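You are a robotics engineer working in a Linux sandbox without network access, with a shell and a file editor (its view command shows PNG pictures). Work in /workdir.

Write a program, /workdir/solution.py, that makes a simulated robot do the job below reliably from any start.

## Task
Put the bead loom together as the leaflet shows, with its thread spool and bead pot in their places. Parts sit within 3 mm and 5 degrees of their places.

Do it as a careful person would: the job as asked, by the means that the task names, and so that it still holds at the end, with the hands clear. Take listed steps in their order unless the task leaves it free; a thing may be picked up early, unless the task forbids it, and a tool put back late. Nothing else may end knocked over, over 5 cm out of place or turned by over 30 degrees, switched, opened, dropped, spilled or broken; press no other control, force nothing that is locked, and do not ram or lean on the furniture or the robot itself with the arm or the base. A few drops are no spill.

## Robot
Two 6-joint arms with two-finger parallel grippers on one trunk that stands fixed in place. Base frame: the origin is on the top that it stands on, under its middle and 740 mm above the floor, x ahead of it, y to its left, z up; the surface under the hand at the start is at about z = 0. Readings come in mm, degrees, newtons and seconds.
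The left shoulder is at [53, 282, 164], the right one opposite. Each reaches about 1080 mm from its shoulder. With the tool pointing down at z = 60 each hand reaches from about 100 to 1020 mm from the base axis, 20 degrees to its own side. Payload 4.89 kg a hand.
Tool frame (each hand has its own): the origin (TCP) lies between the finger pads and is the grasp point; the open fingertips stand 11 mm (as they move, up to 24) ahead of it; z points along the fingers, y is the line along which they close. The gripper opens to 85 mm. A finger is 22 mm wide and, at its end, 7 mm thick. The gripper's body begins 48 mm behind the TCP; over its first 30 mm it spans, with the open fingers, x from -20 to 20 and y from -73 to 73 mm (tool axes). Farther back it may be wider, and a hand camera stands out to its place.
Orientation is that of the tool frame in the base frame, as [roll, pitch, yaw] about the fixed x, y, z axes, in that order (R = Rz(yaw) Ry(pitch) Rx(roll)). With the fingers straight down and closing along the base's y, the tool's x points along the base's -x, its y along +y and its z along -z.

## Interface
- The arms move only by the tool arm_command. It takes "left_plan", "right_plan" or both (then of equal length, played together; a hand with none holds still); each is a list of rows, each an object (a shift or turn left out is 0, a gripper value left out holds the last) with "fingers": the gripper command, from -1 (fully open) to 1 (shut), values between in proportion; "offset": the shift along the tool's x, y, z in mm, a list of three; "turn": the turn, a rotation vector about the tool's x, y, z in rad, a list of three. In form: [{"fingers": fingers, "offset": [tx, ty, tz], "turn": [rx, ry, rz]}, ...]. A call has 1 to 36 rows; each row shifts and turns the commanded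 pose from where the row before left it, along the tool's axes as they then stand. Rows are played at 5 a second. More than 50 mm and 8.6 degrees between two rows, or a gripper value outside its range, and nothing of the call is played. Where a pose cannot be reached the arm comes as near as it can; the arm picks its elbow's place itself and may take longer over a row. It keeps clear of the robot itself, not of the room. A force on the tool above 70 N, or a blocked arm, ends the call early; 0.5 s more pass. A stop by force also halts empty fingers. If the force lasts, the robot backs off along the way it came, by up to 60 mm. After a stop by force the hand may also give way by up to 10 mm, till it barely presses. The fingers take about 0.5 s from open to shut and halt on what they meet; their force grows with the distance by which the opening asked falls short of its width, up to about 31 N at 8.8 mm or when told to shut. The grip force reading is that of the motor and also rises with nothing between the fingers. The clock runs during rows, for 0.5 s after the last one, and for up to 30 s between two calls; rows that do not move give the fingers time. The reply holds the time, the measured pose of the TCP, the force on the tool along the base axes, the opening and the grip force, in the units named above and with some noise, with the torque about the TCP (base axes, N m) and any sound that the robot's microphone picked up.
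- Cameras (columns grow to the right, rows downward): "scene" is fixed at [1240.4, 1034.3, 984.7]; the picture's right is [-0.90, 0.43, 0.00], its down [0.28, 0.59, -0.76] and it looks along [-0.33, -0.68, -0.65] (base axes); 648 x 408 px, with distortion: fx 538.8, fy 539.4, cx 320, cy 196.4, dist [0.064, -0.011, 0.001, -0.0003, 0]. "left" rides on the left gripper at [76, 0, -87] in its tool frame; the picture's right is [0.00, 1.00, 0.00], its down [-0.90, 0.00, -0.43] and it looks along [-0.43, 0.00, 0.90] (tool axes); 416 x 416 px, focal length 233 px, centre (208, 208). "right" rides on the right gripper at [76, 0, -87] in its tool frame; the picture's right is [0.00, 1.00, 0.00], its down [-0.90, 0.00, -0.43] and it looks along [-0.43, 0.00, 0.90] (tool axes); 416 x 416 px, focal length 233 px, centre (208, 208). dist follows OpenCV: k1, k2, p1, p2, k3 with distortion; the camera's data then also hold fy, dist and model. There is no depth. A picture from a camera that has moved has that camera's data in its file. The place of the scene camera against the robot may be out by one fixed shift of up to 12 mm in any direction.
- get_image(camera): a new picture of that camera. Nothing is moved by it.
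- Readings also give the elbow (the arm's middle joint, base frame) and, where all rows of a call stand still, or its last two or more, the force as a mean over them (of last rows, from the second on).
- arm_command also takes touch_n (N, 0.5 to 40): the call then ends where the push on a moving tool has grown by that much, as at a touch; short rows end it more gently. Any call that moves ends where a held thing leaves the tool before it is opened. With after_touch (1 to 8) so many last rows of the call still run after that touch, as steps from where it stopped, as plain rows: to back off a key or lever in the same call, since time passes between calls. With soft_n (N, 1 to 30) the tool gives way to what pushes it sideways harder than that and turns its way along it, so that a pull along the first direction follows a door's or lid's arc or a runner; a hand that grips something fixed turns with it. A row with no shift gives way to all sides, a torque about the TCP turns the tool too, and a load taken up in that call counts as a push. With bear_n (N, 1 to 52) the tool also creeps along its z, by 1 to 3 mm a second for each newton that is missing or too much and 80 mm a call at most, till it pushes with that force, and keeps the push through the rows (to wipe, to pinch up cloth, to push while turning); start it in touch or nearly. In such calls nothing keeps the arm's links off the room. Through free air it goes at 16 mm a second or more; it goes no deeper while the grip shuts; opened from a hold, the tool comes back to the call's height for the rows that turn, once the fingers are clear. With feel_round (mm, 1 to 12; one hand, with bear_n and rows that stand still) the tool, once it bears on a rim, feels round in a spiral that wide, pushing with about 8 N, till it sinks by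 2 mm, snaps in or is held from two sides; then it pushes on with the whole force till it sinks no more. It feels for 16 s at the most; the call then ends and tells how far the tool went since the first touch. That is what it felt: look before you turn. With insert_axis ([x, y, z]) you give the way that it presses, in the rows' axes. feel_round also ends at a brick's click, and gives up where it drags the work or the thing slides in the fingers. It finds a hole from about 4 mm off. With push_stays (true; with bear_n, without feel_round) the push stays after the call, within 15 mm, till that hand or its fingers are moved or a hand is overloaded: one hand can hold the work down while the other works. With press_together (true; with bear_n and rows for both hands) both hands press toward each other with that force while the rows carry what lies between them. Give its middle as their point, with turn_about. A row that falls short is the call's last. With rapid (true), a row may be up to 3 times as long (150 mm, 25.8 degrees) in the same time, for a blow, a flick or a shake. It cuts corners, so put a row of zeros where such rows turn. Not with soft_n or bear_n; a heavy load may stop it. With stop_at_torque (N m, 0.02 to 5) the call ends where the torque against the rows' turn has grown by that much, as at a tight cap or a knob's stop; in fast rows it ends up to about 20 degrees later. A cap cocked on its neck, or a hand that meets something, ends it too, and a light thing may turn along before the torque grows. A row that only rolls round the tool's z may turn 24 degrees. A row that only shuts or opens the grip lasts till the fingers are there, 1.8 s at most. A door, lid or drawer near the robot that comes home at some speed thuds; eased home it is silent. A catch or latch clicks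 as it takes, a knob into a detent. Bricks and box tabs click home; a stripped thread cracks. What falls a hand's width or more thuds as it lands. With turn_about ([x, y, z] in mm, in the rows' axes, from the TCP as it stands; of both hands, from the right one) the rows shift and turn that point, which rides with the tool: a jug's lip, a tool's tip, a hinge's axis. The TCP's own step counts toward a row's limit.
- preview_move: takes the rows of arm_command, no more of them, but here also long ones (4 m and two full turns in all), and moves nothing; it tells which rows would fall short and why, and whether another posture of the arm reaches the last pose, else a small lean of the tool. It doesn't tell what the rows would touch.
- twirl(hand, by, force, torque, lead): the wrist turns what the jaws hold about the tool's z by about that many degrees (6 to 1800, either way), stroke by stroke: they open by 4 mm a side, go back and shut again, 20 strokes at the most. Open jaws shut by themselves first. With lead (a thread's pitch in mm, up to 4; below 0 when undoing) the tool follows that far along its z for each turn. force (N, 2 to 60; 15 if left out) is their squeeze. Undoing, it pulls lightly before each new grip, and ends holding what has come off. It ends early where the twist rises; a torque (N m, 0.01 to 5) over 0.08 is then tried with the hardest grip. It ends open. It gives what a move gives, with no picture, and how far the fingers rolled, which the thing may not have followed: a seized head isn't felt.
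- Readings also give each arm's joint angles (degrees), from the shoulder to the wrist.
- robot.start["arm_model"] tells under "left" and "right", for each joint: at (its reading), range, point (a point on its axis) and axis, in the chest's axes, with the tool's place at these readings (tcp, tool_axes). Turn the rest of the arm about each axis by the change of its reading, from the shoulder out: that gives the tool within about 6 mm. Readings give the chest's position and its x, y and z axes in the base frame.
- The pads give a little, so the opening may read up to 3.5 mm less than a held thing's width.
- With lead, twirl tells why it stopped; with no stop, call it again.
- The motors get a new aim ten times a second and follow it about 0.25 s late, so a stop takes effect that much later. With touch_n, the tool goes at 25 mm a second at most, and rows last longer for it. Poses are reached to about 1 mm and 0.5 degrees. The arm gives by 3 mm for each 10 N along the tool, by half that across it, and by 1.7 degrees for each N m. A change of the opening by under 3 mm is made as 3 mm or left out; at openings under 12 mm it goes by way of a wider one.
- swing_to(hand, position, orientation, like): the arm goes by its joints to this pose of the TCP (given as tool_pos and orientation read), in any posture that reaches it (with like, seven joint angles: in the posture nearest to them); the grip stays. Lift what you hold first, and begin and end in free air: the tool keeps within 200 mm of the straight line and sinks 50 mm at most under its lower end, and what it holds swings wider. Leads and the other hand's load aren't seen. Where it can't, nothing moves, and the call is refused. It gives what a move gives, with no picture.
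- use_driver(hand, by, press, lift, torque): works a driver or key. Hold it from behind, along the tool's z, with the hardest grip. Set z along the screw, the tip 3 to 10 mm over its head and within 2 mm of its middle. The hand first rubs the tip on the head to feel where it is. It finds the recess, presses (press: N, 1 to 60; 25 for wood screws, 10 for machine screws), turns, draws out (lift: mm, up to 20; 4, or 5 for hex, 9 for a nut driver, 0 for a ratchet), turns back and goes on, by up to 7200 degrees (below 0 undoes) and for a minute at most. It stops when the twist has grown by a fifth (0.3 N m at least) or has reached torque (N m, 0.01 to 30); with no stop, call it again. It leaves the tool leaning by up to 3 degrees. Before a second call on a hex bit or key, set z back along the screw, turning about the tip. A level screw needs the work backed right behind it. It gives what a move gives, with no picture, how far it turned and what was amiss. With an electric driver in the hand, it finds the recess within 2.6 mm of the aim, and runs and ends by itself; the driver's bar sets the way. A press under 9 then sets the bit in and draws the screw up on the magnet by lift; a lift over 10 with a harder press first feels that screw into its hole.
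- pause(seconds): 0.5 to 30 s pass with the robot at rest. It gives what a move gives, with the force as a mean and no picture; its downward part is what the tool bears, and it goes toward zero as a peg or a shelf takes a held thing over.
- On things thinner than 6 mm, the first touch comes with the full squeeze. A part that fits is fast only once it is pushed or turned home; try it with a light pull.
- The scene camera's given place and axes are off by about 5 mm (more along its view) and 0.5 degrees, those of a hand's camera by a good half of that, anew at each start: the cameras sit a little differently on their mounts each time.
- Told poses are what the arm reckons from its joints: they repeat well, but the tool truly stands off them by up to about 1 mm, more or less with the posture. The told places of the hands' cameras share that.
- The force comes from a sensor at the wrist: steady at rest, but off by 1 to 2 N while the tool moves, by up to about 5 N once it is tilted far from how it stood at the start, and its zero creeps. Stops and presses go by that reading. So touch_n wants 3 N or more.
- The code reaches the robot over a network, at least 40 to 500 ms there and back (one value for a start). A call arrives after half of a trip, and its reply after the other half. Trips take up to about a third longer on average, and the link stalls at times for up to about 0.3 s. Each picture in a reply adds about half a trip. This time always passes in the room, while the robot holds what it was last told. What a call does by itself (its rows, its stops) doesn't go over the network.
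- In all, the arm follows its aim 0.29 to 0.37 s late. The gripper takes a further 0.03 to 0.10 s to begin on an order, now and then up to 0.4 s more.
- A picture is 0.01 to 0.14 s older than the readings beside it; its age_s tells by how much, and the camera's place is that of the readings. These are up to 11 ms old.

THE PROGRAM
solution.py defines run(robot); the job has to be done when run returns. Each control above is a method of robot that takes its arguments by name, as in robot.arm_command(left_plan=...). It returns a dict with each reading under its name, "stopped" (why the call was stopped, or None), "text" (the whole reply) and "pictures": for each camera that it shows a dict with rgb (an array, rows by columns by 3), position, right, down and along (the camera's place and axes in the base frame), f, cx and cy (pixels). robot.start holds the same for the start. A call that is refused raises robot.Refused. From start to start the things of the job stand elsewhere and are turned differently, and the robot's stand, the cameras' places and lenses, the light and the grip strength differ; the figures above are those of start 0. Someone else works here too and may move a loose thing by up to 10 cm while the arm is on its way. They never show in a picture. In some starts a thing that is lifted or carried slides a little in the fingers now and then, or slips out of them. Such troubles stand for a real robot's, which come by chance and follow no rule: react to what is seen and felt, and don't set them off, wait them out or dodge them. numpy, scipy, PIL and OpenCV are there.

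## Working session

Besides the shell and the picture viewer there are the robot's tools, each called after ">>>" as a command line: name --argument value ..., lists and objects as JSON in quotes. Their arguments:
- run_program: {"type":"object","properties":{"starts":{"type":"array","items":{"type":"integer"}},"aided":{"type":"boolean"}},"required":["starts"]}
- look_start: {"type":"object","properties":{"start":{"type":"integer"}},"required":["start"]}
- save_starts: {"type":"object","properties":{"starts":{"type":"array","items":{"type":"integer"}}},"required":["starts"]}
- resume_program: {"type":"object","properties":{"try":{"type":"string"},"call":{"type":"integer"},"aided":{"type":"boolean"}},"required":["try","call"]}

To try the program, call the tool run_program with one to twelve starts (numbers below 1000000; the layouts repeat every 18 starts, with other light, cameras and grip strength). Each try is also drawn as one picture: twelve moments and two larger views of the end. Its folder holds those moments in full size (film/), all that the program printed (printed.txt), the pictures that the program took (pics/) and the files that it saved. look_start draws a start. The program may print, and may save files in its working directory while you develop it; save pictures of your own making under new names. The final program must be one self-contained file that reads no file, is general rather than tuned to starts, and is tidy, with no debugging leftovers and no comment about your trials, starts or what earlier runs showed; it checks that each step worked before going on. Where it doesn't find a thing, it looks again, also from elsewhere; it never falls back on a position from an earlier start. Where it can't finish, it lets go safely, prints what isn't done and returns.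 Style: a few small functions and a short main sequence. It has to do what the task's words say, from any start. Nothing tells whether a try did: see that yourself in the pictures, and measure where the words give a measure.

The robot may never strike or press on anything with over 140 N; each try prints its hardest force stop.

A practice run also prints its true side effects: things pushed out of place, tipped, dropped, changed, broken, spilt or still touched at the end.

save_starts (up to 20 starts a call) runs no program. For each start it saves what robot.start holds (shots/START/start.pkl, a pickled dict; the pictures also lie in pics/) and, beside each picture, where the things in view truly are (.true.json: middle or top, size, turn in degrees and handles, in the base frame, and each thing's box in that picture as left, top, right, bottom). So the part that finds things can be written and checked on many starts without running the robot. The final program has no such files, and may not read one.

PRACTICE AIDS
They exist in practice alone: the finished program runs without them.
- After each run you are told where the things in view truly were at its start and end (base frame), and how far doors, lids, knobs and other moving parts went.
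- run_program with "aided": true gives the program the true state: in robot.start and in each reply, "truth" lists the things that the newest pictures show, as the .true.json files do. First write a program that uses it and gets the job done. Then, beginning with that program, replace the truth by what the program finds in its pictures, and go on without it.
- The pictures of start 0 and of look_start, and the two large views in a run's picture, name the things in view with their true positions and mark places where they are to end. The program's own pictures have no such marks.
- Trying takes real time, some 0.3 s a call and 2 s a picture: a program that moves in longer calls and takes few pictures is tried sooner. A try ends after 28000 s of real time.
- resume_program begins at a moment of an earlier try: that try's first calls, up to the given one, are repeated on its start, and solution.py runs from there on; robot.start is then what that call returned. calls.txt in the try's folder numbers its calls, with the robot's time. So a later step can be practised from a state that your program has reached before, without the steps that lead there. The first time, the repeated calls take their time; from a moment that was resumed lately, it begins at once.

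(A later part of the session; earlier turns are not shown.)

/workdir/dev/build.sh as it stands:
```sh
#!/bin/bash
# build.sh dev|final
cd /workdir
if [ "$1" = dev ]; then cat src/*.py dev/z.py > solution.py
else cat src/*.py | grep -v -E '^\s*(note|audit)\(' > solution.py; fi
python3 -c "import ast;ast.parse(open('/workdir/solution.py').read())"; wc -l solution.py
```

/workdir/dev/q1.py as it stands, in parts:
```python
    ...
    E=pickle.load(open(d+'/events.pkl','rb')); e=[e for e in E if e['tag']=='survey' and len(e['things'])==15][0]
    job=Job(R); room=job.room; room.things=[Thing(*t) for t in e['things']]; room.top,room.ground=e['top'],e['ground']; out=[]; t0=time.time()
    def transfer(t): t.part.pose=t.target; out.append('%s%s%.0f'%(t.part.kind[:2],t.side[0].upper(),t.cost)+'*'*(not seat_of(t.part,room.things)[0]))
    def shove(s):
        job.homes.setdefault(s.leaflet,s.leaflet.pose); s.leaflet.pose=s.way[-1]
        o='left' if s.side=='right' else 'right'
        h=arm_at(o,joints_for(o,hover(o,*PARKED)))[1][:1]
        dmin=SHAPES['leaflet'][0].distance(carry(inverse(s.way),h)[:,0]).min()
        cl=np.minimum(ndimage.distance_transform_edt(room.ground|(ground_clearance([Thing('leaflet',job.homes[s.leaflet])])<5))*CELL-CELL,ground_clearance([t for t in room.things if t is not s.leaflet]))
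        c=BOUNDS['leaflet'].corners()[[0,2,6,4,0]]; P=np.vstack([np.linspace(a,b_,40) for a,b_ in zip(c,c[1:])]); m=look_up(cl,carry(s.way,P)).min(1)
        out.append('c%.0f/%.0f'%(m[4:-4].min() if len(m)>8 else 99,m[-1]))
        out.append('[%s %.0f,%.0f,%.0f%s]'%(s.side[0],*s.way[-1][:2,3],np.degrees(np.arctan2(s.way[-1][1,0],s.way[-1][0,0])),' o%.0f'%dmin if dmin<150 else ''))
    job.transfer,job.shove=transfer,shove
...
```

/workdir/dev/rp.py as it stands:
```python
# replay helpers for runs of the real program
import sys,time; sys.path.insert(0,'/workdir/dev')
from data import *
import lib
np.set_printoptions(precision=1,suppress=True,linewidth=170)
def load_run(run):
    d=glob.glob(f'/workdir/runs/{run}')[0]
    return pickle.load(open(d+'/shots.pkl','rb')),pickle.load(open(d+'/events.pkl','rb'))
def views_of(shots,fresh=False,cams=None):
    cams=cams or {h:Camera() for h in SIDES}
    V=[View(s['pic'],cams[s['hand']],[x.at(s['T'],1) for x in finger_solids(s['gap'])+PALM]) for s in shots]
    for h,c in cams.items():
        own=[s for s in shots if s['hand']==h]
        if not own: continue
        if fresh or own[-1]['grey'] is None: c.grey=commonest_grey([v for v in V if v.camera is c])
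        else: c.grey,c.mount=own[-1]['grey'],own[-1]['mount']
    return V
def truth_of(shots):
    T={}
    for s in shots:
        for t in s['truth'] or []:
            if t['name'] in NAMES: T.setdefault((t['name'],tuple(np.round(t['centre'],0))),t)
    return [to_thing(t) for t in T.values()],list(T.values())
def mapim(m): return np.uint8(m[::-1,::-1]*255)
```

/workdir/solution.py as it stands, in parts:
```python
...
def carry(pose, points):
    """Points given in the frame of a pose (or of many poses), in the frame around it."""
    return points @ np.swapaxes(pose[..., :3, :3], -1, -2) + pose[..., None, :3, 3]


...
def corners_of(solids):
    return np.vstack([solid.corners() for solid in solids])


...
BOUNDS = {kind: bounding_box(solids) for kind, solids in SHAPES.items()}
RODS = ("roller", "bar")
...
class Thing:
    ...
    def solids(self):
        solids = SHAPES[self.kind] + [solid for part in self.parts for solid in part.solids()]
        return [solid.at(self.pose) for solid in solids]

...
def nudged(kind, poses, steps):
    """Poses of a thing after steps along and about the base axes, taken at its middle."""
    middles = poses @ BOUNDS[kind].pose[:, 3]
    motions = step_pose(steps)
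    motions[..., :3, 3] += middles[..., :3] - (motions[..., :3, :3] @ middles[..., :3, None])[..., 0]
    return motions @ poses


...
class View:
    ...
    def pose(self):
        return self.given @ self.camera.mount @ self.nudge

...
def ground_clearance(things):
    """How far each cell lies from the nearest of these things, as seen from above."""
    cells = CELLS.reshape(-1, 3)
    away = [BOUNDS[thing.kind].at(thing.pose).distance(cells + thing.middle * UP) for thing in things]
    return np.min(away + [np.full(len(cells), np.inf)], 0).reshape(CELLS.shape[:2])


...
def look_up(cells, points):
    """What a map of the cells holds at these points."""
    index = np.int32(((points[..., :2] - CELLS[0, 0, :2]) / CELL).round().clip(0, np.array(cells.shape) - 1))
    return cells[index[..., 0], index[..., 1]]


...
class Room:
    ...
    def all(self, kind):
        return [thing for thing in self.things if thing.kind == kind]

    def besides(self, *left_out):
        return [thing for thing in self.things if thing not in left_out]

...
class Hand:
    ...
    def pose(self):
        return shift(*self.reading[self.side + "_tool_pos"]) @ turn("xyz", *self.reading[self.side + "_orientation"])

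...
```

>>> run_program --starts '[110,111,112,113,115,116,117,120,124,132]' --aided true

```text
start 110: the program ran to its end; ended at 973 s after 391 calls; force stops 0; side effects: none; picture: runs/024_start110/film.png
truly, at the start (base frame, mm): loom base middle [870.0, 11.0, 26.0], turned 95.0 degrees; notched side plate middle [778.0, -358.0, 46.0], turned -23.0 degrees; notched side plate middle [796.0, -316.0, 46.0], turned -23.0 degrees; notched side plate middle [814.0, -274.0, 46.0], turned -23.0 degrees; notched side plate middle [831.0, -231.0, 46.0], turned -23.0 degrees; wooden roller middle [1016.0, 76.0, 11.0], turned 13.0 degrees; steel warp bar middle [682.0, 211.0, 6.0], turned -167.0 degrees; wooden roller middle [722.0, 72.0, 11.0], turned 25.0 degrees; steel warp bar middle [848.0, 190.0, 6.0], turned 75.0 degrees; purple thread spool middle [930.0, -363.0, 19.0], turned 145.0 degrees; orange bead pot middle [746.0, 256.0, 18.0], turned -80.0 degrees; leaflet middle [575.0, -221.0, 133.0], turned 93.0 degrees; leaflet middle [554.0, 235.0, 133.0], turned -90.0 degrees; slotted stand middle [805.0, -295.0, 8.0], turned 67.0 degrees; blue gemstone middle [308.0, 217.0, 13.0], turned -90.0 degrees; green gemstone middle [308.0, 324.0, 12.0], turned -90.0 degrees
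truly, at the end (base frame, mm): loom base middle [868.0, 13.0, 26.0], turned 95.0 degrees; notched side plate middle [836.0, -103.0, 49.0], turned -85.0 degrees; notched side plate middle [920.0, -95.0, 49.0], turned -85.0 degrees; notched side plate middle [900.0, 128.0, 49.0], turned 95.0 degrees; notched side plate middle [817.0, 120.0, 49.0], turned 95.0 degrees; wooden roller middle [880.0, -112.0, 56.0], turned 95.0 degrees; steel warp bar middle [860.0, 107.0, 83.0], turned 95.0 degrees; wooden roller middle [857.0, 138.0, 56.0], turned 95.0 degrees; steel warp bar middle [878.0, -82.0, 83.0], turned 95.0 degrees; purple thread spool middle [871.0, -23.0, 39.0], turned 155.0 degrees; orange bead pot middle [865.0, 48.0, 30.0], turned -28.0 degrees; jump ring wire spool middle [400.0, -720.0, 75.0], turned 180.0 degrees
Setback: the spool is not where it should be.
The loom is put together.

start 111: the program ran to its end; ended at 978 s after 353 calls; force stops 0; side effects: none; picture: runs/024_start111/film.png
truly, at the start (base frame, mm): loom base middle [843.0, -47.0, 26.0], turned 90.0 degrees; notched side plate middle [980.0, -391.0, 46.0], turned 34.0 degrees; notched side plate middle [955.0, -353.0, 46.0], turned 34.0 degrees; notched side plate middle [929.0, -315.0, 46.0], turned 34.0 degrees; notched side plate middle [903.0, -277.0, 46.0], turned 34.0 degrees; wooden roller middle [997.0, -39.0, 11.0], turned -103.0 degrees; steel warp bar middle [911.0, 202.0, 12.0], turned -176.0 degrees; wooden roller middle [747.0, 311.0, 11.0], turned -171.0 degrees; steel warp bar middle [939.0, 412.0, 6.0], turned 59.0 degrees; purple thread spool middle [764.0, -273.0, 19.0], turned -132.0 degrees; orange bead pot middle [769.0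, 172.0, 18.0], turned 142.0 degrees; leaflet middle [554.0, 185.0, 133.0], turned -90.0 degrees; leaflet middle [550.0, -265.0, 133.0], turned 96.0 degrees; green gemstone middle [308.0, 274.0, 12.0], turned -90.0 degrees; roller rest middle [942.0, 238.0, 12.0], turned 75.0 degrees; blue gemstone middle [308.0, 167.0, 13.0], turned -90.0 degrees
truly, at the end (base frame, mm): loom base middle [843.0, -46.0, 26.0], turned 90.0 degrees; notched side plate middle [885.0, 66.0, 49.0], turned 90.0 degrees; notched side plate middle [801.0, 66.0, 49.0], turned 90.0 degrees; notched side plate middle [885.0, -158.0, 49.0], turned -90.0 degrees; notched side plate middle [801.0, -158.0, 49.0], turned -90.0 degrees; wooden roller middle [843.0, -172.0, 56.0], turned -90.0 degrees; steel warp bar middle [843.0, -141.0, 83.0], turned -90.0 degrees; wooden roller middle [844.0, 79.0, 56.0], turned 90.0 degrees; steel warp bar middle [843.0, 49.0, 83.0], turned -90.0 degrees; purple thread spool middle [842.0, -81.0, 39.0], turned 178.0 degrees; orange bead pot middle [843.0, -10.0, 30.0], turned 77.0 degrees; jump ring wire spool middle [400.0, -770.0, 75.0], turned 180.0 degrees
Setback: the bar is not where it should be.
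The loom is put together.

start 112: the program ran to its end; ended at 1228 s after 494 calls; force stops 0; side effects: none; picture: runs/024_start112/film.png
truly, at the start (base frame, mm): loom base middle [875.0, -15.0, 26.0], turned -90.0 degrees; notched side plate middle [934.0, -385.0, 46.0], turned 18.0 degrees; notched side plate middle [920.0, -341.0, 46.0], turned 18.0 degrees; notched side plate middle [906.0, -297.0, 46.0], turned 18.0 degrees; notched side plate middle [892.0, -254.0, 46.0], turned 18.0 degrees; wooden roller middle [794.0, 337.0, 11.0], turned 78.0 degrees; steel warp bar middle [894.0, 182.0, 6.0], turned -90.0 degrees; wooden roller middle [793.0, 267.0, 11.0], turned -82.0 degrees; steel warp bar middle [868.0, 440.0, 6.0], turned -73.0 degrees; purple thread spool middle [1023.0, -231.0, 19.0], turned 141.0 degrees; orange bead pot middle [747.0, 198.0, 18.0], turned 24.0 degrees; leaflet middle [554.0, 235.0, 133.0], turned -90.0 degrees; jump ring wire spool middle [400.0, -720.0, 75.0], turned 180.0 degrees; roller rest middle [944.0, 293.0, 12.0], turned 106.0 degrees; red sorting dish middle [270.0, -860.0, 76.0], turned 180.0 degrees
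truly, at the end (base frame, mm): loom base middle [872.0, -16.0, 26.0], turned -91.0 degrees; notched side plate middle [828.0, -127.0, 49.0], turned -91.0 degrees; notched side plate middle [916.0, 95.0, 49.0], turned 89.0 degrees; notched side plate middle [913.0, -129.0, 49.0], turned -91.0 degrees; notched side plate middle [832.0, 96.0, 49.0], turned 89.0 degrees; wooden roller middle [870.0, -142.0, 56.0], turned 89.0 degrees; steel warp bar middle [870.0, -111.0, 83.0], turned -91.0 degrees; wooden roller middle [874.0, 109.0, 56.0], turned 89.0 degrees; steel warp bar middle [874.0, 79.0, 83.0], turned -91.0 degrees; purple thread spool middle [873.0, 20.0, 39.0], turned 178.0 degrees; orange bead pot middle [872.0, -52.0, 30.0], turned -28.0 degrees; jump ring wire spool middle [400.0, -720.0, 75.0], turned 180.0 degrees
Setback: the plate does not go in.
Setback: the fingers did not shut on the roller.
Setback: the bar slipped out of the fingers.
The loom is put together.

start 113: the program ran to its end; ended at 946 s after 376 calls; force stops 0; side effects: none; picture: runs/024_start113/film.png
truly, at the start (base frame, mm): loom base middle [826.0, 49.0, 26.0], turned 100.0 degrees; notched side plate middle [857.0, -327.0, 46.0], turned 9.0 degrees; notched side plate middle [850.0, -282.0, 46.0], turned 9.0 degrees; notched side plate middle [843.0, -236.0, 46.0], turned 9.0 degrees; notched side plate middle [835.0, -191.0, 46.0], turned 9.0 degrees; wooden roller middle [984.0, 34.0, 11.0], turned 44.0 degrees; steel warp bar middle [991.0, 285.0, 6.0], turned -38.0 degrees; wooden roller middle [930.0, 551.0, 12.0], turned 104.0 degrees; steel warp bar middle [824.0, 463.0, 6.0], turned -24.0 degrees; purple thread spool middle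 [699.0, 36.0, 19.0], turned 159.0 degrees; orange bead pot middle [833.0, 327.0, 18.0], turned -25.0 degrees; leaflet middle [554.0, 285.0, 133.0], turned -90.0 degrees; jump ring wire spool middle [400.0, -670.0, 75.0], turned 180.0 degrees; jar lid middle [500.0, -890.0, 128.0], turned 180.0 degrees; red sorting dish middle [270.0, -810.0, 76.0], turned 180.0 degrees; green gemstone middle [308.0, 374.0, 12.0], turned -90.0 degrees
truly, at the end (base frame, mm): loom base middle [825.0, 49.0, 26.0], turned 100.0 degrees; notched side plate middle [803.0, -69.0, 49.0], turned -80.0 degrees; notched side plate middle [886.0, -55.0, 49.0], turned -80.0 degrees; notched side plate middle [848.0, 166.0, 49.0], turned 100.0 degrees; notched side plate middle [765.0, 152.0, 49.0], turned 100.0 degrees; wooden roller middle [846.0, -76.0, 56.0], turned 99.0 degrees; steel warp bar middle [842.0, -45.0, 83.0], turned -80.0 degrees; wooden roller middle [804.0, 173.0, 56.0], turned 100.0 degrees; steel warp bar middle [810.0, 143.0, 83.0], turned 100.0 degrees; purple thread spool middle [832.0, 13.0, 39.0], turned -62.0 degrees; orange bead pot middle [819.0, 83.0, 30.0], turned 13.0 degrees; jump ring wire spool middle [400.0, -670.0, 75.0], turned 180.0 degrees
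Setback: the fingers did not shut on the bar.
The loom is put together.

start 115: the program ran to its end; ended at 700 s after 298 calls; force stops 0; side effects: none; picture: runs/024_start115/film.png
truly, at the start (base frame, mm): loom base middle [836.0, -89.0, 26.0], turned 90.0 degrees; notched side plate middle [963.0, -429.0, 46.0], turned 35.0 degrees; notched side plate middle [936.0, -391.0, 46.0], turned 35.0 degrees; notched side plate middle [910.0, -354.0, 46.0], turned 35.0 degrees; notched side plate middle [883.0, -316.0, 46.0], turned 35.0 degrees; wooden roller middle [975.0, 31.0, 11.0], turned -141.0 degrees; steel warp bar middle [930.0, 124.0, 12.0], turned -93.0 degrees; wooden roller middle [726.0, 80.0, 11.0], turned 165.0 degrees; steel warp bar middle [819.0, 321.0, 6.0], turned 24.0 degrees; purple thread spool middle [742.0, -394.0, 19.0], turned -2.0 degrees; orange bead pot middle [704.0, -174.0, 18.0], turned -6.0 degrees; leaflet middle [554.0, 135.0, 133.0], turned -90.0 degrees; jump ring wire spool middle [400.0, -820.0, 75.0], turned -180.0 degrees; green gemstone middle [308.0, 224.0, 12.0], turned -90.0 degrees; roller rest middle [960.0, 211.0, 12.0], turned 86.0 degrees; white gemstone middle [305.0, -393.0, 12.0], turned -90.0 degrees
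truly, at the end (base frame, mm): loom base middle [833.0, -90.0, 26.0], turned 90.0 degrees; notched side plate middle [791.0, -202.0, 49.0], turned -90.0 degrees; notched side plate middle [875.0, -202.0, 49.0], turned -90.0 degrees; notched side plate middle [793.0, 22.0, 49.0], turned 90.0 degrees; notched side plate middle [877.0, 22.0, 49.0], turned 90.0 degrees; wooden roller middle [833.0, -216.0, 56.0], turned -90.0 degrees; steel warp bar middle [834.0, 5.0, 83.0], turned -90.0 degrees; wooden roller middle [834.0, 36.0, 56.0], turned 90.0 degrees; steel warp bar middle [834.0, -185.0, 83.0], turned -90.0 degrees; purple thread spool middle [833.0, -126.0, 39.0], turned -46.0 degrees; orange bead pot middle [834.0, -54.0, 30.0], turned 113.0 degrees
The loom is put together.

start 116: the program ran to its end; ended at 1204 s after 444 calls; force stops 0; side effects: none; picture: runs/024_start116/film.png
truly, at the start (base frame, mm): loom base middle [896.0, -28.0, 26.0], turned 176.0 degrees; notched side plate middle [903.0, -288.0, 46.0], turned 15.0 degrees; notched side plate middle [891.0, -244.0, 46.0], turned 15.0 degrees; notched side plate middle [879.0, -200.0, 46.0], turned 15.0 degrees; notched side plate middle [867.0, -155.0, 46.0], turned 15.0 degrees; wooden roller middle [769.0, 248.0, 11.0], turned -131.0 degrees; steel warp bar middle [871.0, 481.0, 6.0], turned -31.0 degrees; wooden roller middle [969.0, 482.0, 11.0], turned -144.0 degrees; steel warp bar middle [712.0, 374.0, 6.0], turned 4.0 degrees; purple thread spool middle [863.0, -413.0, 19.0], turned 34.0 degrees; orange bead pot middle [825.0, 375.0, 18.0], turned -79.0 degrees; leaflet middle [554.0, 285.0, 133.0], turned -90.0 degrees; leaflet middle [515.0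, -184.0, 133.0], turned 87.0 degrees; green gemstone middle [308.0, 374.0, 12.0], turned -90.0 degrees; blue gemstone middle [308.0, 267.0, 13.0], turned -90.0 degrees; green gemstone middle [250.0, 377.0, 12.0], turned -90.0 degrees
truly, at the end (base frame, mm): loom base middle [896.0, -28.0, 26.0], turned 176.0 degrees; notched side plate middle [787.0, 22.0, 49.0], turned 176.0 degrees; notched side plate middle [782.0, -62.0, 49.0], turned 176.0 degrees; notched side plate middle [1005.0, -78.0, 49.0], turned -4.0 degrees; notched side plate middle [1011.0, 6.0, 49.0], turned -4.0 degrees; wooden roller middle [770.0, -19.0, 56.0], turned -4.0 degrees; steel warp bar middle [801.0, -22.0, 83.0], turned -4.0 degrees; wooden roller middle [1022.0, -37.0, 56.0], turned 176.0 degrees; steel warp bar middle [991.0, -34.0, 83.0], turned -4.0 degrees; purple thread spool middle [932.0, -31.0, 39.0], turned 53.0 degrees; orange bead pot middle [860.0, -25.0, 30.0], turned -31.0 degrees; jump ring wire spool middle [400.0, -670.0, 75.0], turned -180.0 degrees
Setback: the roller slipped out of the fingers.
Setback: the fingers did not shut on the bar.
The loom is put together.

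start 117: the program ran to its end; ended at 830 s after 323 calls; force stops 0; side effects: none; picture: runs/024_start117/film.png
truly, at the start (base frame, mm): loom base middle [838.0, 16.0, 26.0], turned 91.0 degrees; notched side plate middle [852.0, -360.0, 46.0], turned 9.0 degrees; notched side plate middle [845.0, -314.0, 46.0], turned 9.0 degrees; notched side plate middle [838.0, -269.0, 46.0], turned 9.0 degrees; notched side plate middle [831.0, -224.0, 46.0], turned 9.0 degrees; wooden roller middle [984.0, 99.0, 11.0], turned 167.0 degrees; steel warp bar middle [841.0, 286.0, 6.0], turned -180.0 degrees; wooden roller middle [970.0, 421.0, 15.0], turned -18.0 degrees; steel warp bar middle [719.0, 292.0, 6.0], turned -7.0 degrees; purple thread spool middle [728.0, 35.0, 19.0], turned -143.0 degrees; orange bead pot middle [970.0, -24.0, 18.0], turned -58.0 degrees; leaflet middle [554.0, 235.0, 133.0], turned -90.0 degrees; jump ring wire spool middle [400.0, -720.0, 75.0], turned 180.0 degrees; green gemstone middle [250.0, 216.0, 12.0], turned -90.0 degrees; red gemstone middle [250.0, 272.0, 14.0], turned -90.0 degrees; large stone tray middle [250.0, 272.0, 6.0], turned -90.0 degrees
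truly, at the end (base frame, mm): loom base middle [837.0, 16.0, 26.0], turned 91.0 degrees; notched side plate middle [798.0, -97.0, 49.0], turned -88.0 degrees; notched side plate middle [882.0, -95.0, 49.0], turned -89.0 degrees; notched side plate middle [793.0, 127.0, 49.0], turned 91.0 degrees; notched side plate middle [877.0, 129.0, 49.0], turned 91.0 degrees; wooden roller middle [841.0, -110.0, 56.0], turned -89.0 degrees; steel warp bar middle [840.0, -79.0, 83.0], turned 91.0 degrees; wooden roller middle [835.0, 142.0, 56.0], turned -89.0 degrees; steel warp bar middle [835.0, 111.0, 83.0], turned 91.0 degrees; purple thread spool middle [838.0, -20.0, 39.0], turned 7.0 degrees; orange bead pot middle [837.0, 52.0, 30.0], turned 3.0 degrees; jump ring wire spool middle [400.0, -720.0, 75.0], turned 180.0 degrees
The loom is put together.

start 120: the program ran to its end; ended at 810 s after 330 calls; force stops 0; side effects: none; picture: runs/024_start120/film.png
truly, at the start (base frame, mm): loom base middle [806.0, 70.0, 26.0], turned 86.0 degrees; notched side plate middle [889.0, -319.0, 46.0], turned -25.0 degrees; notched side plate middle [908.0, -277.0, 46.0], turned -25.0 degrees; notched side plate middle [928.0, -236.0, 46.0], turned -25.0 degrees; notched side plate middle [947.0, -194.0, 46.0], turned -25.0 degrees; wooden roller middle [895.0, 500.0, 11.0], turned -166.0 degrees; steel warp bar middle [742.0, 262.0, 6.0], turned 98.0 degrees; wooden roller middle [996.0, 139.0, 11.0], turned 61.0 degrees; steel warp bar middle [802.0, 427.0, 6.0], turned -172.0 degrees; purple thread spool middle [750.0, -195.0, 19.0], turned -45.0 degrees; orange bead pot middle [743.0, 322.0, 18.0], turned -6.0 degrees; leaflet middle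 [554.0, 285.0, 133.0], turned -90.0 degrees; jump ring wire spool middle [400.0, -670.0, 75.0], turned 180.0 degrees; roller rest middle [939.0, 351.0, 12.0], turned 106.0 degrees; red sorting dish middle [270.0, -810.0, 76.0], turned 180.0 degrees; clasp jar middle [500.0, -890.0, 93.0], turned 180.0 degrees
truly, at the end (base frame, mm): loom base middle [806.0, 70.0, 26.0], turned 86.0 degrees; notched side plate middle [756.0, -39.0, 49.0], turned -94.0 degrees; notched side plate middle [840.0, -44.0, 49.0], turned -94.0 degrees; notched side plate middle [771.0, 185.0, 49.0], turned 86.0 degrees; notched side plate middle [855.0, 179.0, 49.0], turned 86.0 degrees; wooden roller middle [814.0, 196.0, 56.0], turned 86.0 degrees; steel warp bar middle [812.0, 166.0, 83.0], turned 86.0 degrees; wooden roller middle [798.0, -56.0, 56.0], turned 86.0 degrees; steel warp bar middle [799.0, -25.0, 83.0], turned -94.0 degrees; purple thread spool middle [804.0, 35.0, 39.0], turned 104.0 degrees; orange bead pot middle [808.0, 106.0, 30.0], turned 14.0 degrees; jump ring wire spool middle [400.0, -670.0, 75.0], turned 180.0 degrees
The loom is put together.

start 124: the program ran to its end; ended at 1006 s after 403 calls; force stops 0; side effects: none; picture: runs/024_start124/film.png
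truly, at the start (base frame, mm): loom base middle [793.0, 12.0, 26.0], turned -68.0 degrees; notched side plate middle [784.0, -340.0, 46.0], turned 1.0 degrees; notched side plate middle [783.0, -294.0, 46.0], turned 1.0 degrees; notched side plate middle [782.0, -248.0, 46.0], turned 1.0 degrees; notched side plate middle [781.0, -202.0, 46.0], turned 1.0 degrees; wooden roller middle [930.0, 236.0, 22.0], turned 90.0 degrees; steel warp bar middle [823.0, 398.0, 6.0], turned -154.0 degrees; wooden roller middle [934.0, 443.0, 11.0], turned 106.0 degrees; steel warp bar middle [689.0, 266.0, 6.0], turned -14.0 degrees; purple thread spool middle [961.0, -51.0, 19.0], turned 123.0 degrees; orange bead pot middle [995.0, 123.0, 18.0], turned 155.0 degrees; leaflet middle [524.0, -236.0, 133.0], turned 92.0 degrees; leaflet middle [554.0, 235.0, 133.0], turned -90.0 degrees; roller rest middle [930.0, 305.0, 12.0], turned 90.0 degrees; slotted stand middle [783.0, -271.0, 8.0], turned 91.0 degrees
truly, at the end (base frame, mm): loom base middle [793.0, 12.0, 26.0], turned -68.0 degrees; notched side plate middle [795.0, -107.0, 49.0], turned -68.0 degrees; notched side plate middle [873.0, -76.0, 49.0], turned -69.0 degrees; notched side plate middle [792.0, 132.0, 49.0], turned 111.0 degrees; notched side plate middle [713.0, 101.0, 49.0], turned 112.0 degrees; wooden roller middle [748.0, 129.0, 56.0], turned -68.0 degrees; steel warp bar middle [828.0, -76.0, 83.0], turned -68.0 degrees; wooden roller middle [839.0, -105.0, 56.0], turned 112.0 degrees; steel warp bar middle [759.0, 101.0, 83.0], turned 111.0 degrees; purple thread spool middle [781.0, 46.0, 39.0], turned 10.0 degrees; orange bead pot middle [807.0, -21.0, 30.0], turned 100.0 degrees; jump ring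 wire spool middle [400.0, -720.0, 75.0], turned -180.0 degrees
Setback: the spool does not go in.
The loom is put together.

start 132: the program ran to its end; ended at 901 s after 358 calls; force stops 0; side effects: none; picture: runs/024_start132/film.png
truly, at the start (base frame, mm): loom base middle [834.0, -77.0, 26.0], turned 79.0 degrees; notched side plate middle [811.0, -447.0, 46.0], turned 4.0 degrees; notched side plate middle [807.0, -401.0, 46.0], turned 4.0 degrees; notched side plate middle [803.0, -355.0, 46.0], turned 4.0 degrees; notched side plate middle [800.0, -309.0, 46.0], turned 4.0 degrees; wooden roller middle [979.0, -69.0, 11.0], turned -156.0 degrees; steel warp bar middle [752.0, 262.0, 6.0], turned -159.0 degrees; wooden roller middle [1001.0, 51.0, 11.0], turned -64.0 degrees; steel warp bar middle [887.0, 334.0, 6.0], turned -98.0 degrees; purple thread spool middle [841.0, -562.0, 19.0], turned 11.0 degrees; orange bead pot middle [824.0, 201.0, 18.0], turned -111.0 degrees; leaflet middle [554.0, 135.0, 133.0], turned -90.0 degrees; leaflet middle [540.0, -339.0, 133.0], turned 86.0 degrees; green gemstone middle [308.0, 224.0, 12.0], turned -90.0 degrees; white gemstone middle [305.0, -318.0, 12.0], turned -90.0 degrees; red gemstone middle [250.0, 172.0, 14.0], turned -90.0 degrees
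truly, at the end (base frame, mm): loom base middle [833.0, -75.0, 26.0], turned 79.0 degrees; notched side plate middle [853.0, -193.0, 49.0], turned -101.0 degrees; notched side plate middle [771.0, -177.0, 49.0], turned -101.0 degrees; notched side plate middle [813.0, 43.0, 49.0], turned 79.0 degrees; notched side plate middle [896.0, 27.0, 49.0], turned 79.0 degrees; wooden roller middle [810.0, -199.0, 56.0], turned 79.0 degrees; steel warp bar middle [851.0, 19.0, 83.0], turned 79.0 degrees; wooden roller middle [857.0, 49.0, 56.0], turned 79.0 degrees; steel warp bar middle [815.0, -168.0, 83.0], turned -101.0 degrees; purple thread spool middle [826.0, -110.0, 39.0], turned -63.0 degrees; orange bead pot middle [840.0, -40.0, 30.0], turned -163.0 degrees
The loom is put together.
```

```bash
cd /workdir; dev/lg.py '024*' | sed -E 's/ \| [0-9]+ / | /g; s/plate/pl/g; s/roller/ro/g' | cut -c1-900; for r in 112 113 116; do echo "== $r"; grep -B7 -A9 "SETBACK the fingers did not" runs/024_start$r/log.txt | grep -v "fit \|shot" | cut -c1-170 | head -11;  awk '/SETBACK the fingers did not/{f=1} f&&/AUDIT survey/{exit} f&&/(locate|find) (bar|roller)/{print}' runs/024_start$r/log.txt; done
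```

```text
===== 024_start110 
333 [survey ] | pl r 0.3 f11.5 h0.8 | pl r 1.6 +shove1 | pl r 1.6 f10.9 h0.6 | pl r 4.2 h1.1 | pl r 5.0 +shove1 | pl r 5.0 h-0.1 | spool r 0.3 <533 SETBACK the spool is not where it should be> | [survey ] | spool r 0.5 +shove1 | spool r 0.5 f3.1 h1.0 | pot l 0.3 f6.6 h0.3 | ro l 1.3 h0.1 | ro l 8.9 +shove1 | ro l 8.9 h0.7 | bar l 3.7 h-0.2 | bar l 7.1 h1.3 | [survey ] <913 END>
===== 024_start111 
338 [survey ] | pl r 0.3 f11.7 h0.3 | pl r 0.0 f11.8 h1.1 | pl r 0.6 f9.3 h0.4 | pl r 3.5 +shove1 | pl r 3.5 f12.4 h0.4 | spool r 0.0 h0.2 | pot r 1.1 h0.7 | ro l 3.0 h0.1 | ro r 5.8 h0.7 | bar l 3.7 h-0.0 | bar l 4.8 +shove1 | bar l 4.8 <721 SETBACK the bar is not where it should be> | [survey ] | bar l 4.7 h0.4 | [survey ] <903 END>
===== 024_start112 
313 [survey ] | pl r 0.3 f4.0 h2.6 | pl r 2.5 h0.7 | pl r 2.9 h15.1 <416 is_down 0.41 [(0.), (0.)]> h3.7 <428 SETBACK the pl does not go in> | [survey ] | pl r 2.5 f9.7 h0.0 | pl r 5.1 +shove2 | pl r 5.1 +shove1 | pl r 5.1 h0.6 | spool r 1.1 f29.4 h-0.2 | pot r 0.3 f5.9 h0.8 | ro l 1.8 <703 SETBACK the fingers did not shut on the ro> | [survey ] | ro l 1.7 h-0.1 | ro l 2.5 +shove1 | ro l 2.5 h-0.0 | bar l 3.9 <874 SETBACK the bar slipped out of the fingers> | [survey ] | bar l 3.8 h-0.2 | bar l 4.7 h1.2 | [survey ] <1028 END>
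===== 024_start113 
297 [survey ] | pl r 0.3 f11.3 h0.6 | pl r 1.4 h0.4 | pl r 2.8 h0.4 | pl r 4.3 +shove2 | pl r 4.3 +shove1 | pl r 4.3 f12.7 h0.7 | spool l 0.0 h0.3 | pot l 0.3 f7.4 h0.2 [released pot:3.0,0.3,-5.0/0.0!!] | pot l 0.0 | ro l 1.3 +shove1 | ro l 1.3 h-0.6 | ro l 4.6 h-0.2 | bar l 3.7 <694 SETBACK the fingers did not shut on the bar> | [survey ] | bar l 3.7 h0.6 | bar l 8.1 h0.6 | [survey ] <868 END>
===== 024_start115 
327 [survey ] | pl r 0.3 f12.2 h0.6 | pl r 0.3 f9.0 h-0.4 | pl r 0.3 f10.9 h0.7 | pl r 3.3 h-0.5 | spool r 0.0 f29.7 h0.1 | pot r 0.0 h0.1 | ro l 1.3 +shove1 | ro l 1.3 h0.4 | ro l 6.7 h0.6 | bar l 4.6 h1.1 | bar l 7.5 h1.0 | [survey ] <763 END>
===== 024_start116 
353 [survey MISSING ['bar']] | [survey ] | pl r 0.3 f11.2 h-0.5 | pl r 0.3 f11.0 h0.3 | pl l 5.4 +shove1 | pl l 5.4 h1.3 | pl r 2.3 +shove1 | pl r 2.3 f10.5 h0.7 | spool r 1.0 f30.3 h0.5 | pot l 2.2 h0.2 | ro l 1.3 <759 SETBACK the ro slipped out of the fingers> | [survey ] | ro l 1.3 h1.3 | ro l 5.2 +shove1 | ro l 5.2 h0.5 | bar l 3.7 h0.3 | bar l 5.8 <923 SETBACK the fingers did not shut on the bar> | [survey ] | bar l 5.8 h1.5 | [survey ] <1067 END>
===== 024_start117 
350 [survey ] | pl r 0.3 f10.3 h-0.1 | pl r 0.7 h0.2 | pl r 1.7 h1.2 | pl r 6.0 +shove1 | pl r 6.0 f10.8 h0.9 | spool r 0.3 f31.5 h1.0 | pot r 2.4 f7.2 h0.8 | ro l 1.6 h0.2 | ro l 5.6 +shove1 | ro l 5.6 h0.1 | bar l 3.7 h0.7 | bar l 4.2 h0.8 | [survey ] <832 END>
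===== 024_start120 
325 [survey ] | pl r 0.3 f12.0 h0.6 | pl r 0.4 f10.3 h1.1 | pl r 2.5 h0.9 | pl r 4.1 +shove1 | pl r 4.1 h0.2 | spool r 0.0 h0.3 | pot l 2.4 h0.8 | ro l 1.3 h0.0 | ro l 2.9 +shove1 | ro l 2.9 h0.5 | bar l 3.7 h0.7 | bar l 3.7 h1.0 | [survey ] <807 END>
===== 024_start124 
315 [survey ro:0.7,1.4,-4.7/-0.1!!] | pl r 0.3 h0.5 | pl r 1.5 f10.2 h-0.3 | pl r 1.6 h0.3 | pl r 1.4 +shove2 | pl r 1.4 +shove1 | pl r 1.4 f11.3 h0.6 | spool r 1.1 [aiming spool:-0.2,-0.1,1.8/0.0t5] f31.2 h15.2 <517 is_down 0.2 [(0.), (0.)]> [aiming spool:-0.3,-0.3,1.2/0.0t5] [aiming spool:-0.2,-0.1,0.9/0.0t5] h2.6 <531 SETBACK the spool does not go in> | [survey ] | spool r 0.0 f30.6 h0.2 | pot l 1.1 +shove1 | pot l 1.1 h1.7 | ro l 0.8 h-0.2 | ro l 1.6 h-0.2 | bar l 3.7 h0.1 | bar l 3.9 h0.0 | [survey ] <891 END>
===== 024_start132 
261 [survey ] | pl r 0.3 f11.7 h0.0 | pl r 0.3 f12.0 h0.4 | pl r 0.4 f9.5 h0.6 | pl r 1.1 +shove2 | pl r 1.1 +shove1 | pl r 1.1 h0.8 | spool r 0.0 h0.3 | pot l 0.7 h0.4 | ro r 6.9 h0.5 | ro l 12.2 +shove1 | ro l 9.5 h0.3 | ro l 1.3 h0.4 | bar l 4.1 h-0.0 | bar l 7.6 +shove1 | bar l 7.6 h0.3 | [survey ] <847 END>
== 112
 701   locate roller 1.02 [793.2 266.1  11.5  90.   -0.   97.9]
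 701 AUDIT before grip roller:0.2,-0.9,0.5/-0.1
 702 left 648.4 2 {} [805.1 268.1  75.3] 36.1 [-0.1, 0.4, 0.0] 
 703 left 651.7 13 {'touch_n': 4} [796.5 266.1  29.5] 36.1 [0.4, 0.7, 0.2] 
 703 left 653.1 2 {} [795.7 266.4  29.4] 0.0 [0.3, 0.7, 0.2] 
 703 SETBACK the fingers did not shut on the roller
 703 left 654.4 2 {} [795.7 266.4  29.4] 12.0 [0.3, 0.8, -0.2] 
 704 left 657.0 9 {} [805.6 268.   84.1] 12.0 [-0.2, 0.1, -0.3] 
 705 left 658.4 2 {} [805.6 268.   83.9] 0.0 [-0.1, 0.2, -0.5] 
 706 left 662.4 16 {} [424.4 274.3 448.3] 0.0 [0.5, 0.0, -0.6] 
 708 left 665.3 10 {} [480.3 568.7 431.1] 0.0 [0.3, 0.5, 0.3] 
 752   locate roller -0.24 [793.7 335.6  11.5  12.   90.    0. ]
 754   find roller 1.02 [721.5 201.7  11.5  90.    0.   28.8]
 754   locate roller 1.03 [793.9 335.8  11.5  90.    0.   77.7]
 755   locate bar 0.97 [893.4 180.9   6.   90.    0.   89.7]
 755   locate bar 0.92 [867.9 438.4   6.   90.   -0.  -73. ]
== 113
 692   locate bar 0.83 [825.5 462.3   6.   90.    0.  -24.3]
 692 AUDIT before grip bar:1.5,-0.7,0.0/-0.3
 693 left 649.3 2 {} [825.9 462.4  72.2] 26.3 [0.6, -1.0, 0.9] 
 694 left 652.6 13 {'touch_n': 4} [825.8 462.6  26.1] 26.3 [0.5, -0.6, 0.8] 
 694 left 653.9 2 {} [825.7 462.5  26.1] 0.0 [0.5, -0.6, -0.1] 
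 694 SETBACK the fingers did not shut on the bar
 694 left 655.2 2 {} [825.7 462.5  26.1] 11.8 [0.7, -0.6, 0.1] 
 695 left 657.8 9 {} [825.5 462.1  80.9] 11.8 [0.4, -0.4, -0.4] 
 696 left 659.0 2 {} [825.4 462.1  80.8] 0.0 [-0.1, -0.8, -0.4] 
 697 left 663.1 17 {} [459.1 218.4 452.6] 0.0 [0.5, -1.1, -0.8] 
 698 left 665.9 10 {} [474.4 507.9 429.9] 0.0 [0.6, -0.8, -0.3] 
 724   locate roller 1.06 [803.  171.8  55.6  90.4  -0.  100.4]
 724   locate roller 1.13 [846.3 -77.8  54.4  89.9   0.   99.7]
 724   locate bar 0.93 [991.6 284.8   6.   90.    0.  141.5]
 725   locate bar 0.92 [807.2 510.2   6.  -63.   90.    0. ]
== 116
 921   locate bar 0.89 [ 711.3  373.3    6.    90.     0.  -176.5]
 921 AUDIT before grip bar:-0.7,-0.7,0.0/-0.5
 922 left 894.1 2 {} [711.3 385.2  72.9] 26.0 [-0.4, -0.2, -1.4] 
 923 left 897.6 13 {'touch_n': 4} [710.8 377.1  27.7] 26.0 [-0.8, 0.0, -1.6] 
 923 left 899.0 2 {} [710.7 377.2  27.7] 0.0 [-0.5, -0.3, -0.6] 
 923 SETBACK the fingers did not shut on the bar
 924 left 900.5 2 {} [710.7 377.2  27.7] 12.1 [-0.5, -0.2, -0.7] 
 924 left 903.2 9 {} [710.  386.8  82.1] 12.1 [-0.1, -0.2, -1.7] 
 925 left 905.0 2 {} [709.9 386.7  81.9] 0.0 [0.0, 0.0, -1.8] 
 926 left 909.2 17 {} [432.  271.7 451.3] 0.0 [-0.2, 0.1, -1.0] 
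 927 left 912.0 8 {} [473.8 483.1 430.8] 0.0 [-1.4, -0.5, -0.1] 
 957   locate roller 1.12 [770.1 -20.4  56.1  89.9   0.  176. ]
 957   locate roller 1.06 [1023.4  -38.9   55.5   90.1    0.   175.8]
 957   locate bar 0.92 [801.2 -23.2  82.8  89.7   0.  176.5]
 958   locate bar -0.25 [710.8 383.    6.  -93.5  90.    0. ]
 960   find bar 0.91 [638.4 329.3   6.   90.    0.   21. ]
```

```bash
cd /workdir; python3 - <<'E'
s=open('dev/q1.py').read()
s=s.replace("out=[]; t0=time.time()\n","""out=[]; t0=time.time()
    rng=np.random.default_rng(lay+100*int(sys.argv[2]))
    for t in room.things:
        if t.kind=='base' or t.kind in RODS+('pot','spool') and corners_of(t.solids())[:,2].min()<.5 and abs(t.pose[2,2 if t.kind in RODS else 0])<.01:
            cl=ground_clearance(room.besides(t)); b=BOUNDS[t.kind]; P=carry(b.pose,np.stack(np.meshgrid(*[np.linspace(-h,h,25) for h in b.half]),-1).reshape(-1,3))
            for _ in range(400):
                p=nudged(t.kind,t.pose,np.r_[rng.uniform(-70,70,2),0,0,0,rng.uniform(-3.14,3.14)]); Q=carry(p,P)
                if look_up(cl,Q).min()>14 and Q[:,0].max()<1048 and Q[:,0].min()>670 and look_up(room.top,Q).all(): t.pose=p; break
    b=room.all('base')[0]; out.append('B%.0f,%.0f,%.0f'%(*b.pose[:2,3],np.degrees(np.arctan2(b.pose[1,0],b.pose[0,0]))))
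""")
s=s.replace("        out.append('c%.0f/%.0f'","        0 and out.append('c%.0f/%.0f'").replace("out.append('[%s %.0f,%.0f,%.0f%s]'%(s.side[0],*s.way[-1][:2,3],np.degrees(np.arctan2(s.way[-1][1,0],s.way[-1][0,0])),' o%.0f'%dmin if dmin<150 else ''))","out.append('['+s.side[0]+']')")
open('dev/q2.py','w').write(s)
E
export OMP_NUM_THREADS=1; (python3 dev/q2.py 'True' 1 > /tmp/q0.txt 2>&1 &) ; (python3 dev/q2.py 'True' 2 > /tmp/q1.txt 2>&1 &) ; dev/build.sh final; python3 - <<'E'
import ast,re,collections
src=open('/workdir/solution.py').read(); T=ast.parse(src)
words=collections.Counter(re.findall(r'\w+',src))
for n in ast.walk(T):
    names=[]
    if isinstance(n,(ast.FunctionDef,ast.ClassDef)): names=[n.name]
    elif isinstance(n,ast.Name) and isinstance(n.ctx,ast.Store): names=[n.id]
    elif isinstance(n,ast.Attribute) and isinstance(n.ctx,ast.Store): names=[n.attr]
    elif isinstance(n,ast.alias): names=[n.asname or n.name]
    elif isinstance(n,ast.arg): names=[n.arg]
    for x in names:
        if words[x]<2: print('once',x)
for f in ast.walk(T):
    if isinstance(f,ast.FunctionDef):
        st={n.id for n in ast.walk(f) if isinstance(n,ast.Name) and isinstance(n.ctx,ast.Store)}|{a.arg for a in f.args.args}
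        ld={n.id for n in ast.walk(f) if isinstance(n,ast.Name) and isinstance(n.ctx,ast.Load)}
        if st-ld-{'_','self'}: print('unused in',f.name,st-ld-{'_','self'})
        if f.end_lineno-f.lineno>26: print('long',f.name,f.end_lineno-f.lineno)
L=src.split('\n'); print(collections.Counter(min(len(l)//5*5,150) for l in L if len(l)>115))
E
```

```text
1733 solution.py
once run
long fit 37
long put_down 27
Counter({120: 25, 115: 22, 125: 9, 130: 6})
```

```bash
cd /workdir; awk 'length>120{print FILENAME":"FNR": "$0}' src/*.py | grep -v -E ':\s+(note|audit)\('; python3 -c "import numpy,scipy,cv2,sys;print(numpy.__version__,scipy.__version__,cv2.__version__,sys.version)"
```

```text
src/a_geo.py:63:     poses[..., :3, :3] = Rotation.from_rotvec(steps[..., 3:].reshape(-1, 3)).as_matrix().reshape(steps.shape[:-1] + (3, 3))
src/b_kit.py:24:     return [box("walnut", (x + left, x + right), (y - 3.5, y + 3.5), (6, top)) for left, right, top in spans for y in (-42, 42)]
src/b_kit.py:32:     "plate": comb((-30, -18.7, 55), (-18.7, -9.2, 44), (-9.2, 4, 55), (4, 12.8, 82), (12.8, 20.4, 71.5), (20.4, 30, 82)),
src/b_kit.py:38:     "rest": [box("walnut", (-94, 94), (-50, 50), (0, 6))] + cradle(-69.5, 9.5) + cradle(-18, 9.5) + cradle(30, 7.5) + cradle(72, 7.5),
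src/d_see.py:59:         self.lens = np.array([[picture["f"], 0, picture["cx"] - 0.5], [0, picture["f"], picture["cy"] - 0.5], [0, 0, 1]])
src/d_see.py:79:         return np.dstack([np.float32(self.rgb / self.camera.grey) ** GAMMA @ OPPONENT.T, 0.3 * np.float32(self.likeness("card"))])
src/d_see.py:114:                 image, value = (covered, 1) if solid.colour in ("card", "unknown") else (expected, COLOUR_INDEX[solid.colour])
src/d_see.py:173:     keep = view.shows(view.project(points), 6) & (np.linalg.norm(np.cross(directions, unit(points - eye)), axis=1) > 0.25)
src/d_see.py:210:     strength = np.where(known[:, None], dot(change, unit(edges.contrast)[:, None]), np.linalg.norm(change[..., :3], axis=2))
src/d_see.py:275:     """For each cell of the table's plane, the share of views that show one of the colours there; NaN if none shows it."""
src/d_see.py:307:     return np.any([ndimage.binary_opening(free & area, np.ones((21, 21))) for area in (top, ~top)], 0)      # chinks are no room
src/d_see.py:351:             self.votes.append(np.float32(hits * (area is None or look_up(area, view.ground())) - self.scale * view.bare))
src/d_see.py:354:         """High where the thing's own colours lie on it and not beside it, below zero where it would cover bare table."""
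src/d_see.py:360:             x, y, depth = (np.float32(view.lens @ local[:, :3]) @ points).reshape(len(poses), 3, 2, -1).transpose(1, 2, 0, 3)
src/d_see.py:361:             x, y = (np.int32((value / np.maximum(depth, 1)).clip(0, limit - 1) + 0.5) for value, limit in zip((x, y), view.size))
src/d_see.py:373:             spots = [ground[is_open & (votes[layer] > 0.5)] for ground, is_open, votes in zip(grounds, self.open, self.votes)]
src/d_see.py:380:                 tilts = self.chance.normal(size=(share, 2)) * self.chance.choice([0, 0.1, 0.5], (share, 1)) * (self.kind != "pot")
src/d_see.py:391:             steps = scale * self.chance.normal(size=(len(poses), 28, 6)) * (self.chance.random((len(poses), 28, 6)) < 0.6)
src/d_see.py:413:         """The same, with more merit for a pose in a free seat, and less for one that floats or sinks into other things."""
src/d_see.py:433:         """The best fit that random guesses in the area lead to. Things whose ends look alike are tried both ways round."""
src/d_see.py:484:     """The merit and pose of the best fit for a part between the pads of this tool. Only a rod shows its place along them."""
src/d_wroom.py:27:         """The first kind of part in the leaflet's order that isn't all in place: its loose parts and its empty seats."""
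src/e_plan.py:57:         return (arm_clearance(side, line, things) > need[2]).all() and (clearances(side, line, balls, things) > need).all()
src/e_plan.py:80: ENTRY = {"plate": 12.0, "spool": 32.0, "pot": 8.0, "roller": 18.0, "bar": 14.0}      # how deep each part goes into its seat
src/e_plan.py:81: MOST_SLIP = {"plate": 20.0, "spool": 25.0, "pot": 16.0, "roller": 3.0, "bar": 3.0}      # in the fingers, for a part still to go in
src/e_plan.py:216:             return Transfer(part, source.side, source.grips[best], source.poses[first], target.poses[second], floors[best])
src/e_shove.py:49:     """Whether a leaflet at these poses clears the upper arm's housing, which swings forward as the hand goes outward."""
src/f_hand.py:37:         self.held = self.grip = self.hold = None      # the thing in the fingers, how it was taken, its pose in the tool's frame
src/g_job.py:57:         """Corrects a thing's pose from close by. One that hardly shows is believed once a survey has found it there again."""
src/g_job.py:58:         missed_here = any(kind == thing.kind and max(mismatch(kind, thing.pose, pose)) < 7 for kind, pose in self.missed)
src/g_job.py:123:         """Whether the held part is in its seat with the hand this far above its place, as it may slide in the fingers."""
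src/g_job.py:129:         seated, *above = (locate_held(Thing(part.kind, moved(part.pose, -slid * UP)), hand.pose, view, self.room.besides(part))[0]
src/g_job.py:166:         """Stands the held part on the table, where it comes straight and can be taken afresh; else back at its source."""
src/g_job.py:238:         shoves = [plan_shove(leaflet, near(self.homes[leaflet]), self.room.things, self.room) for leaflet in self.displaced(28)[::-1]]
src/g_job.py:275:                  if seated.count(kind) < len(places)] + ["a leaflet is not back in its place"] * bool(self.displaced(45)))
2.3.5 1.16.1 4.12.0 3.13.15 (main, Aug  5 2026, 12:25:43) [GCC 15.3.0]
```

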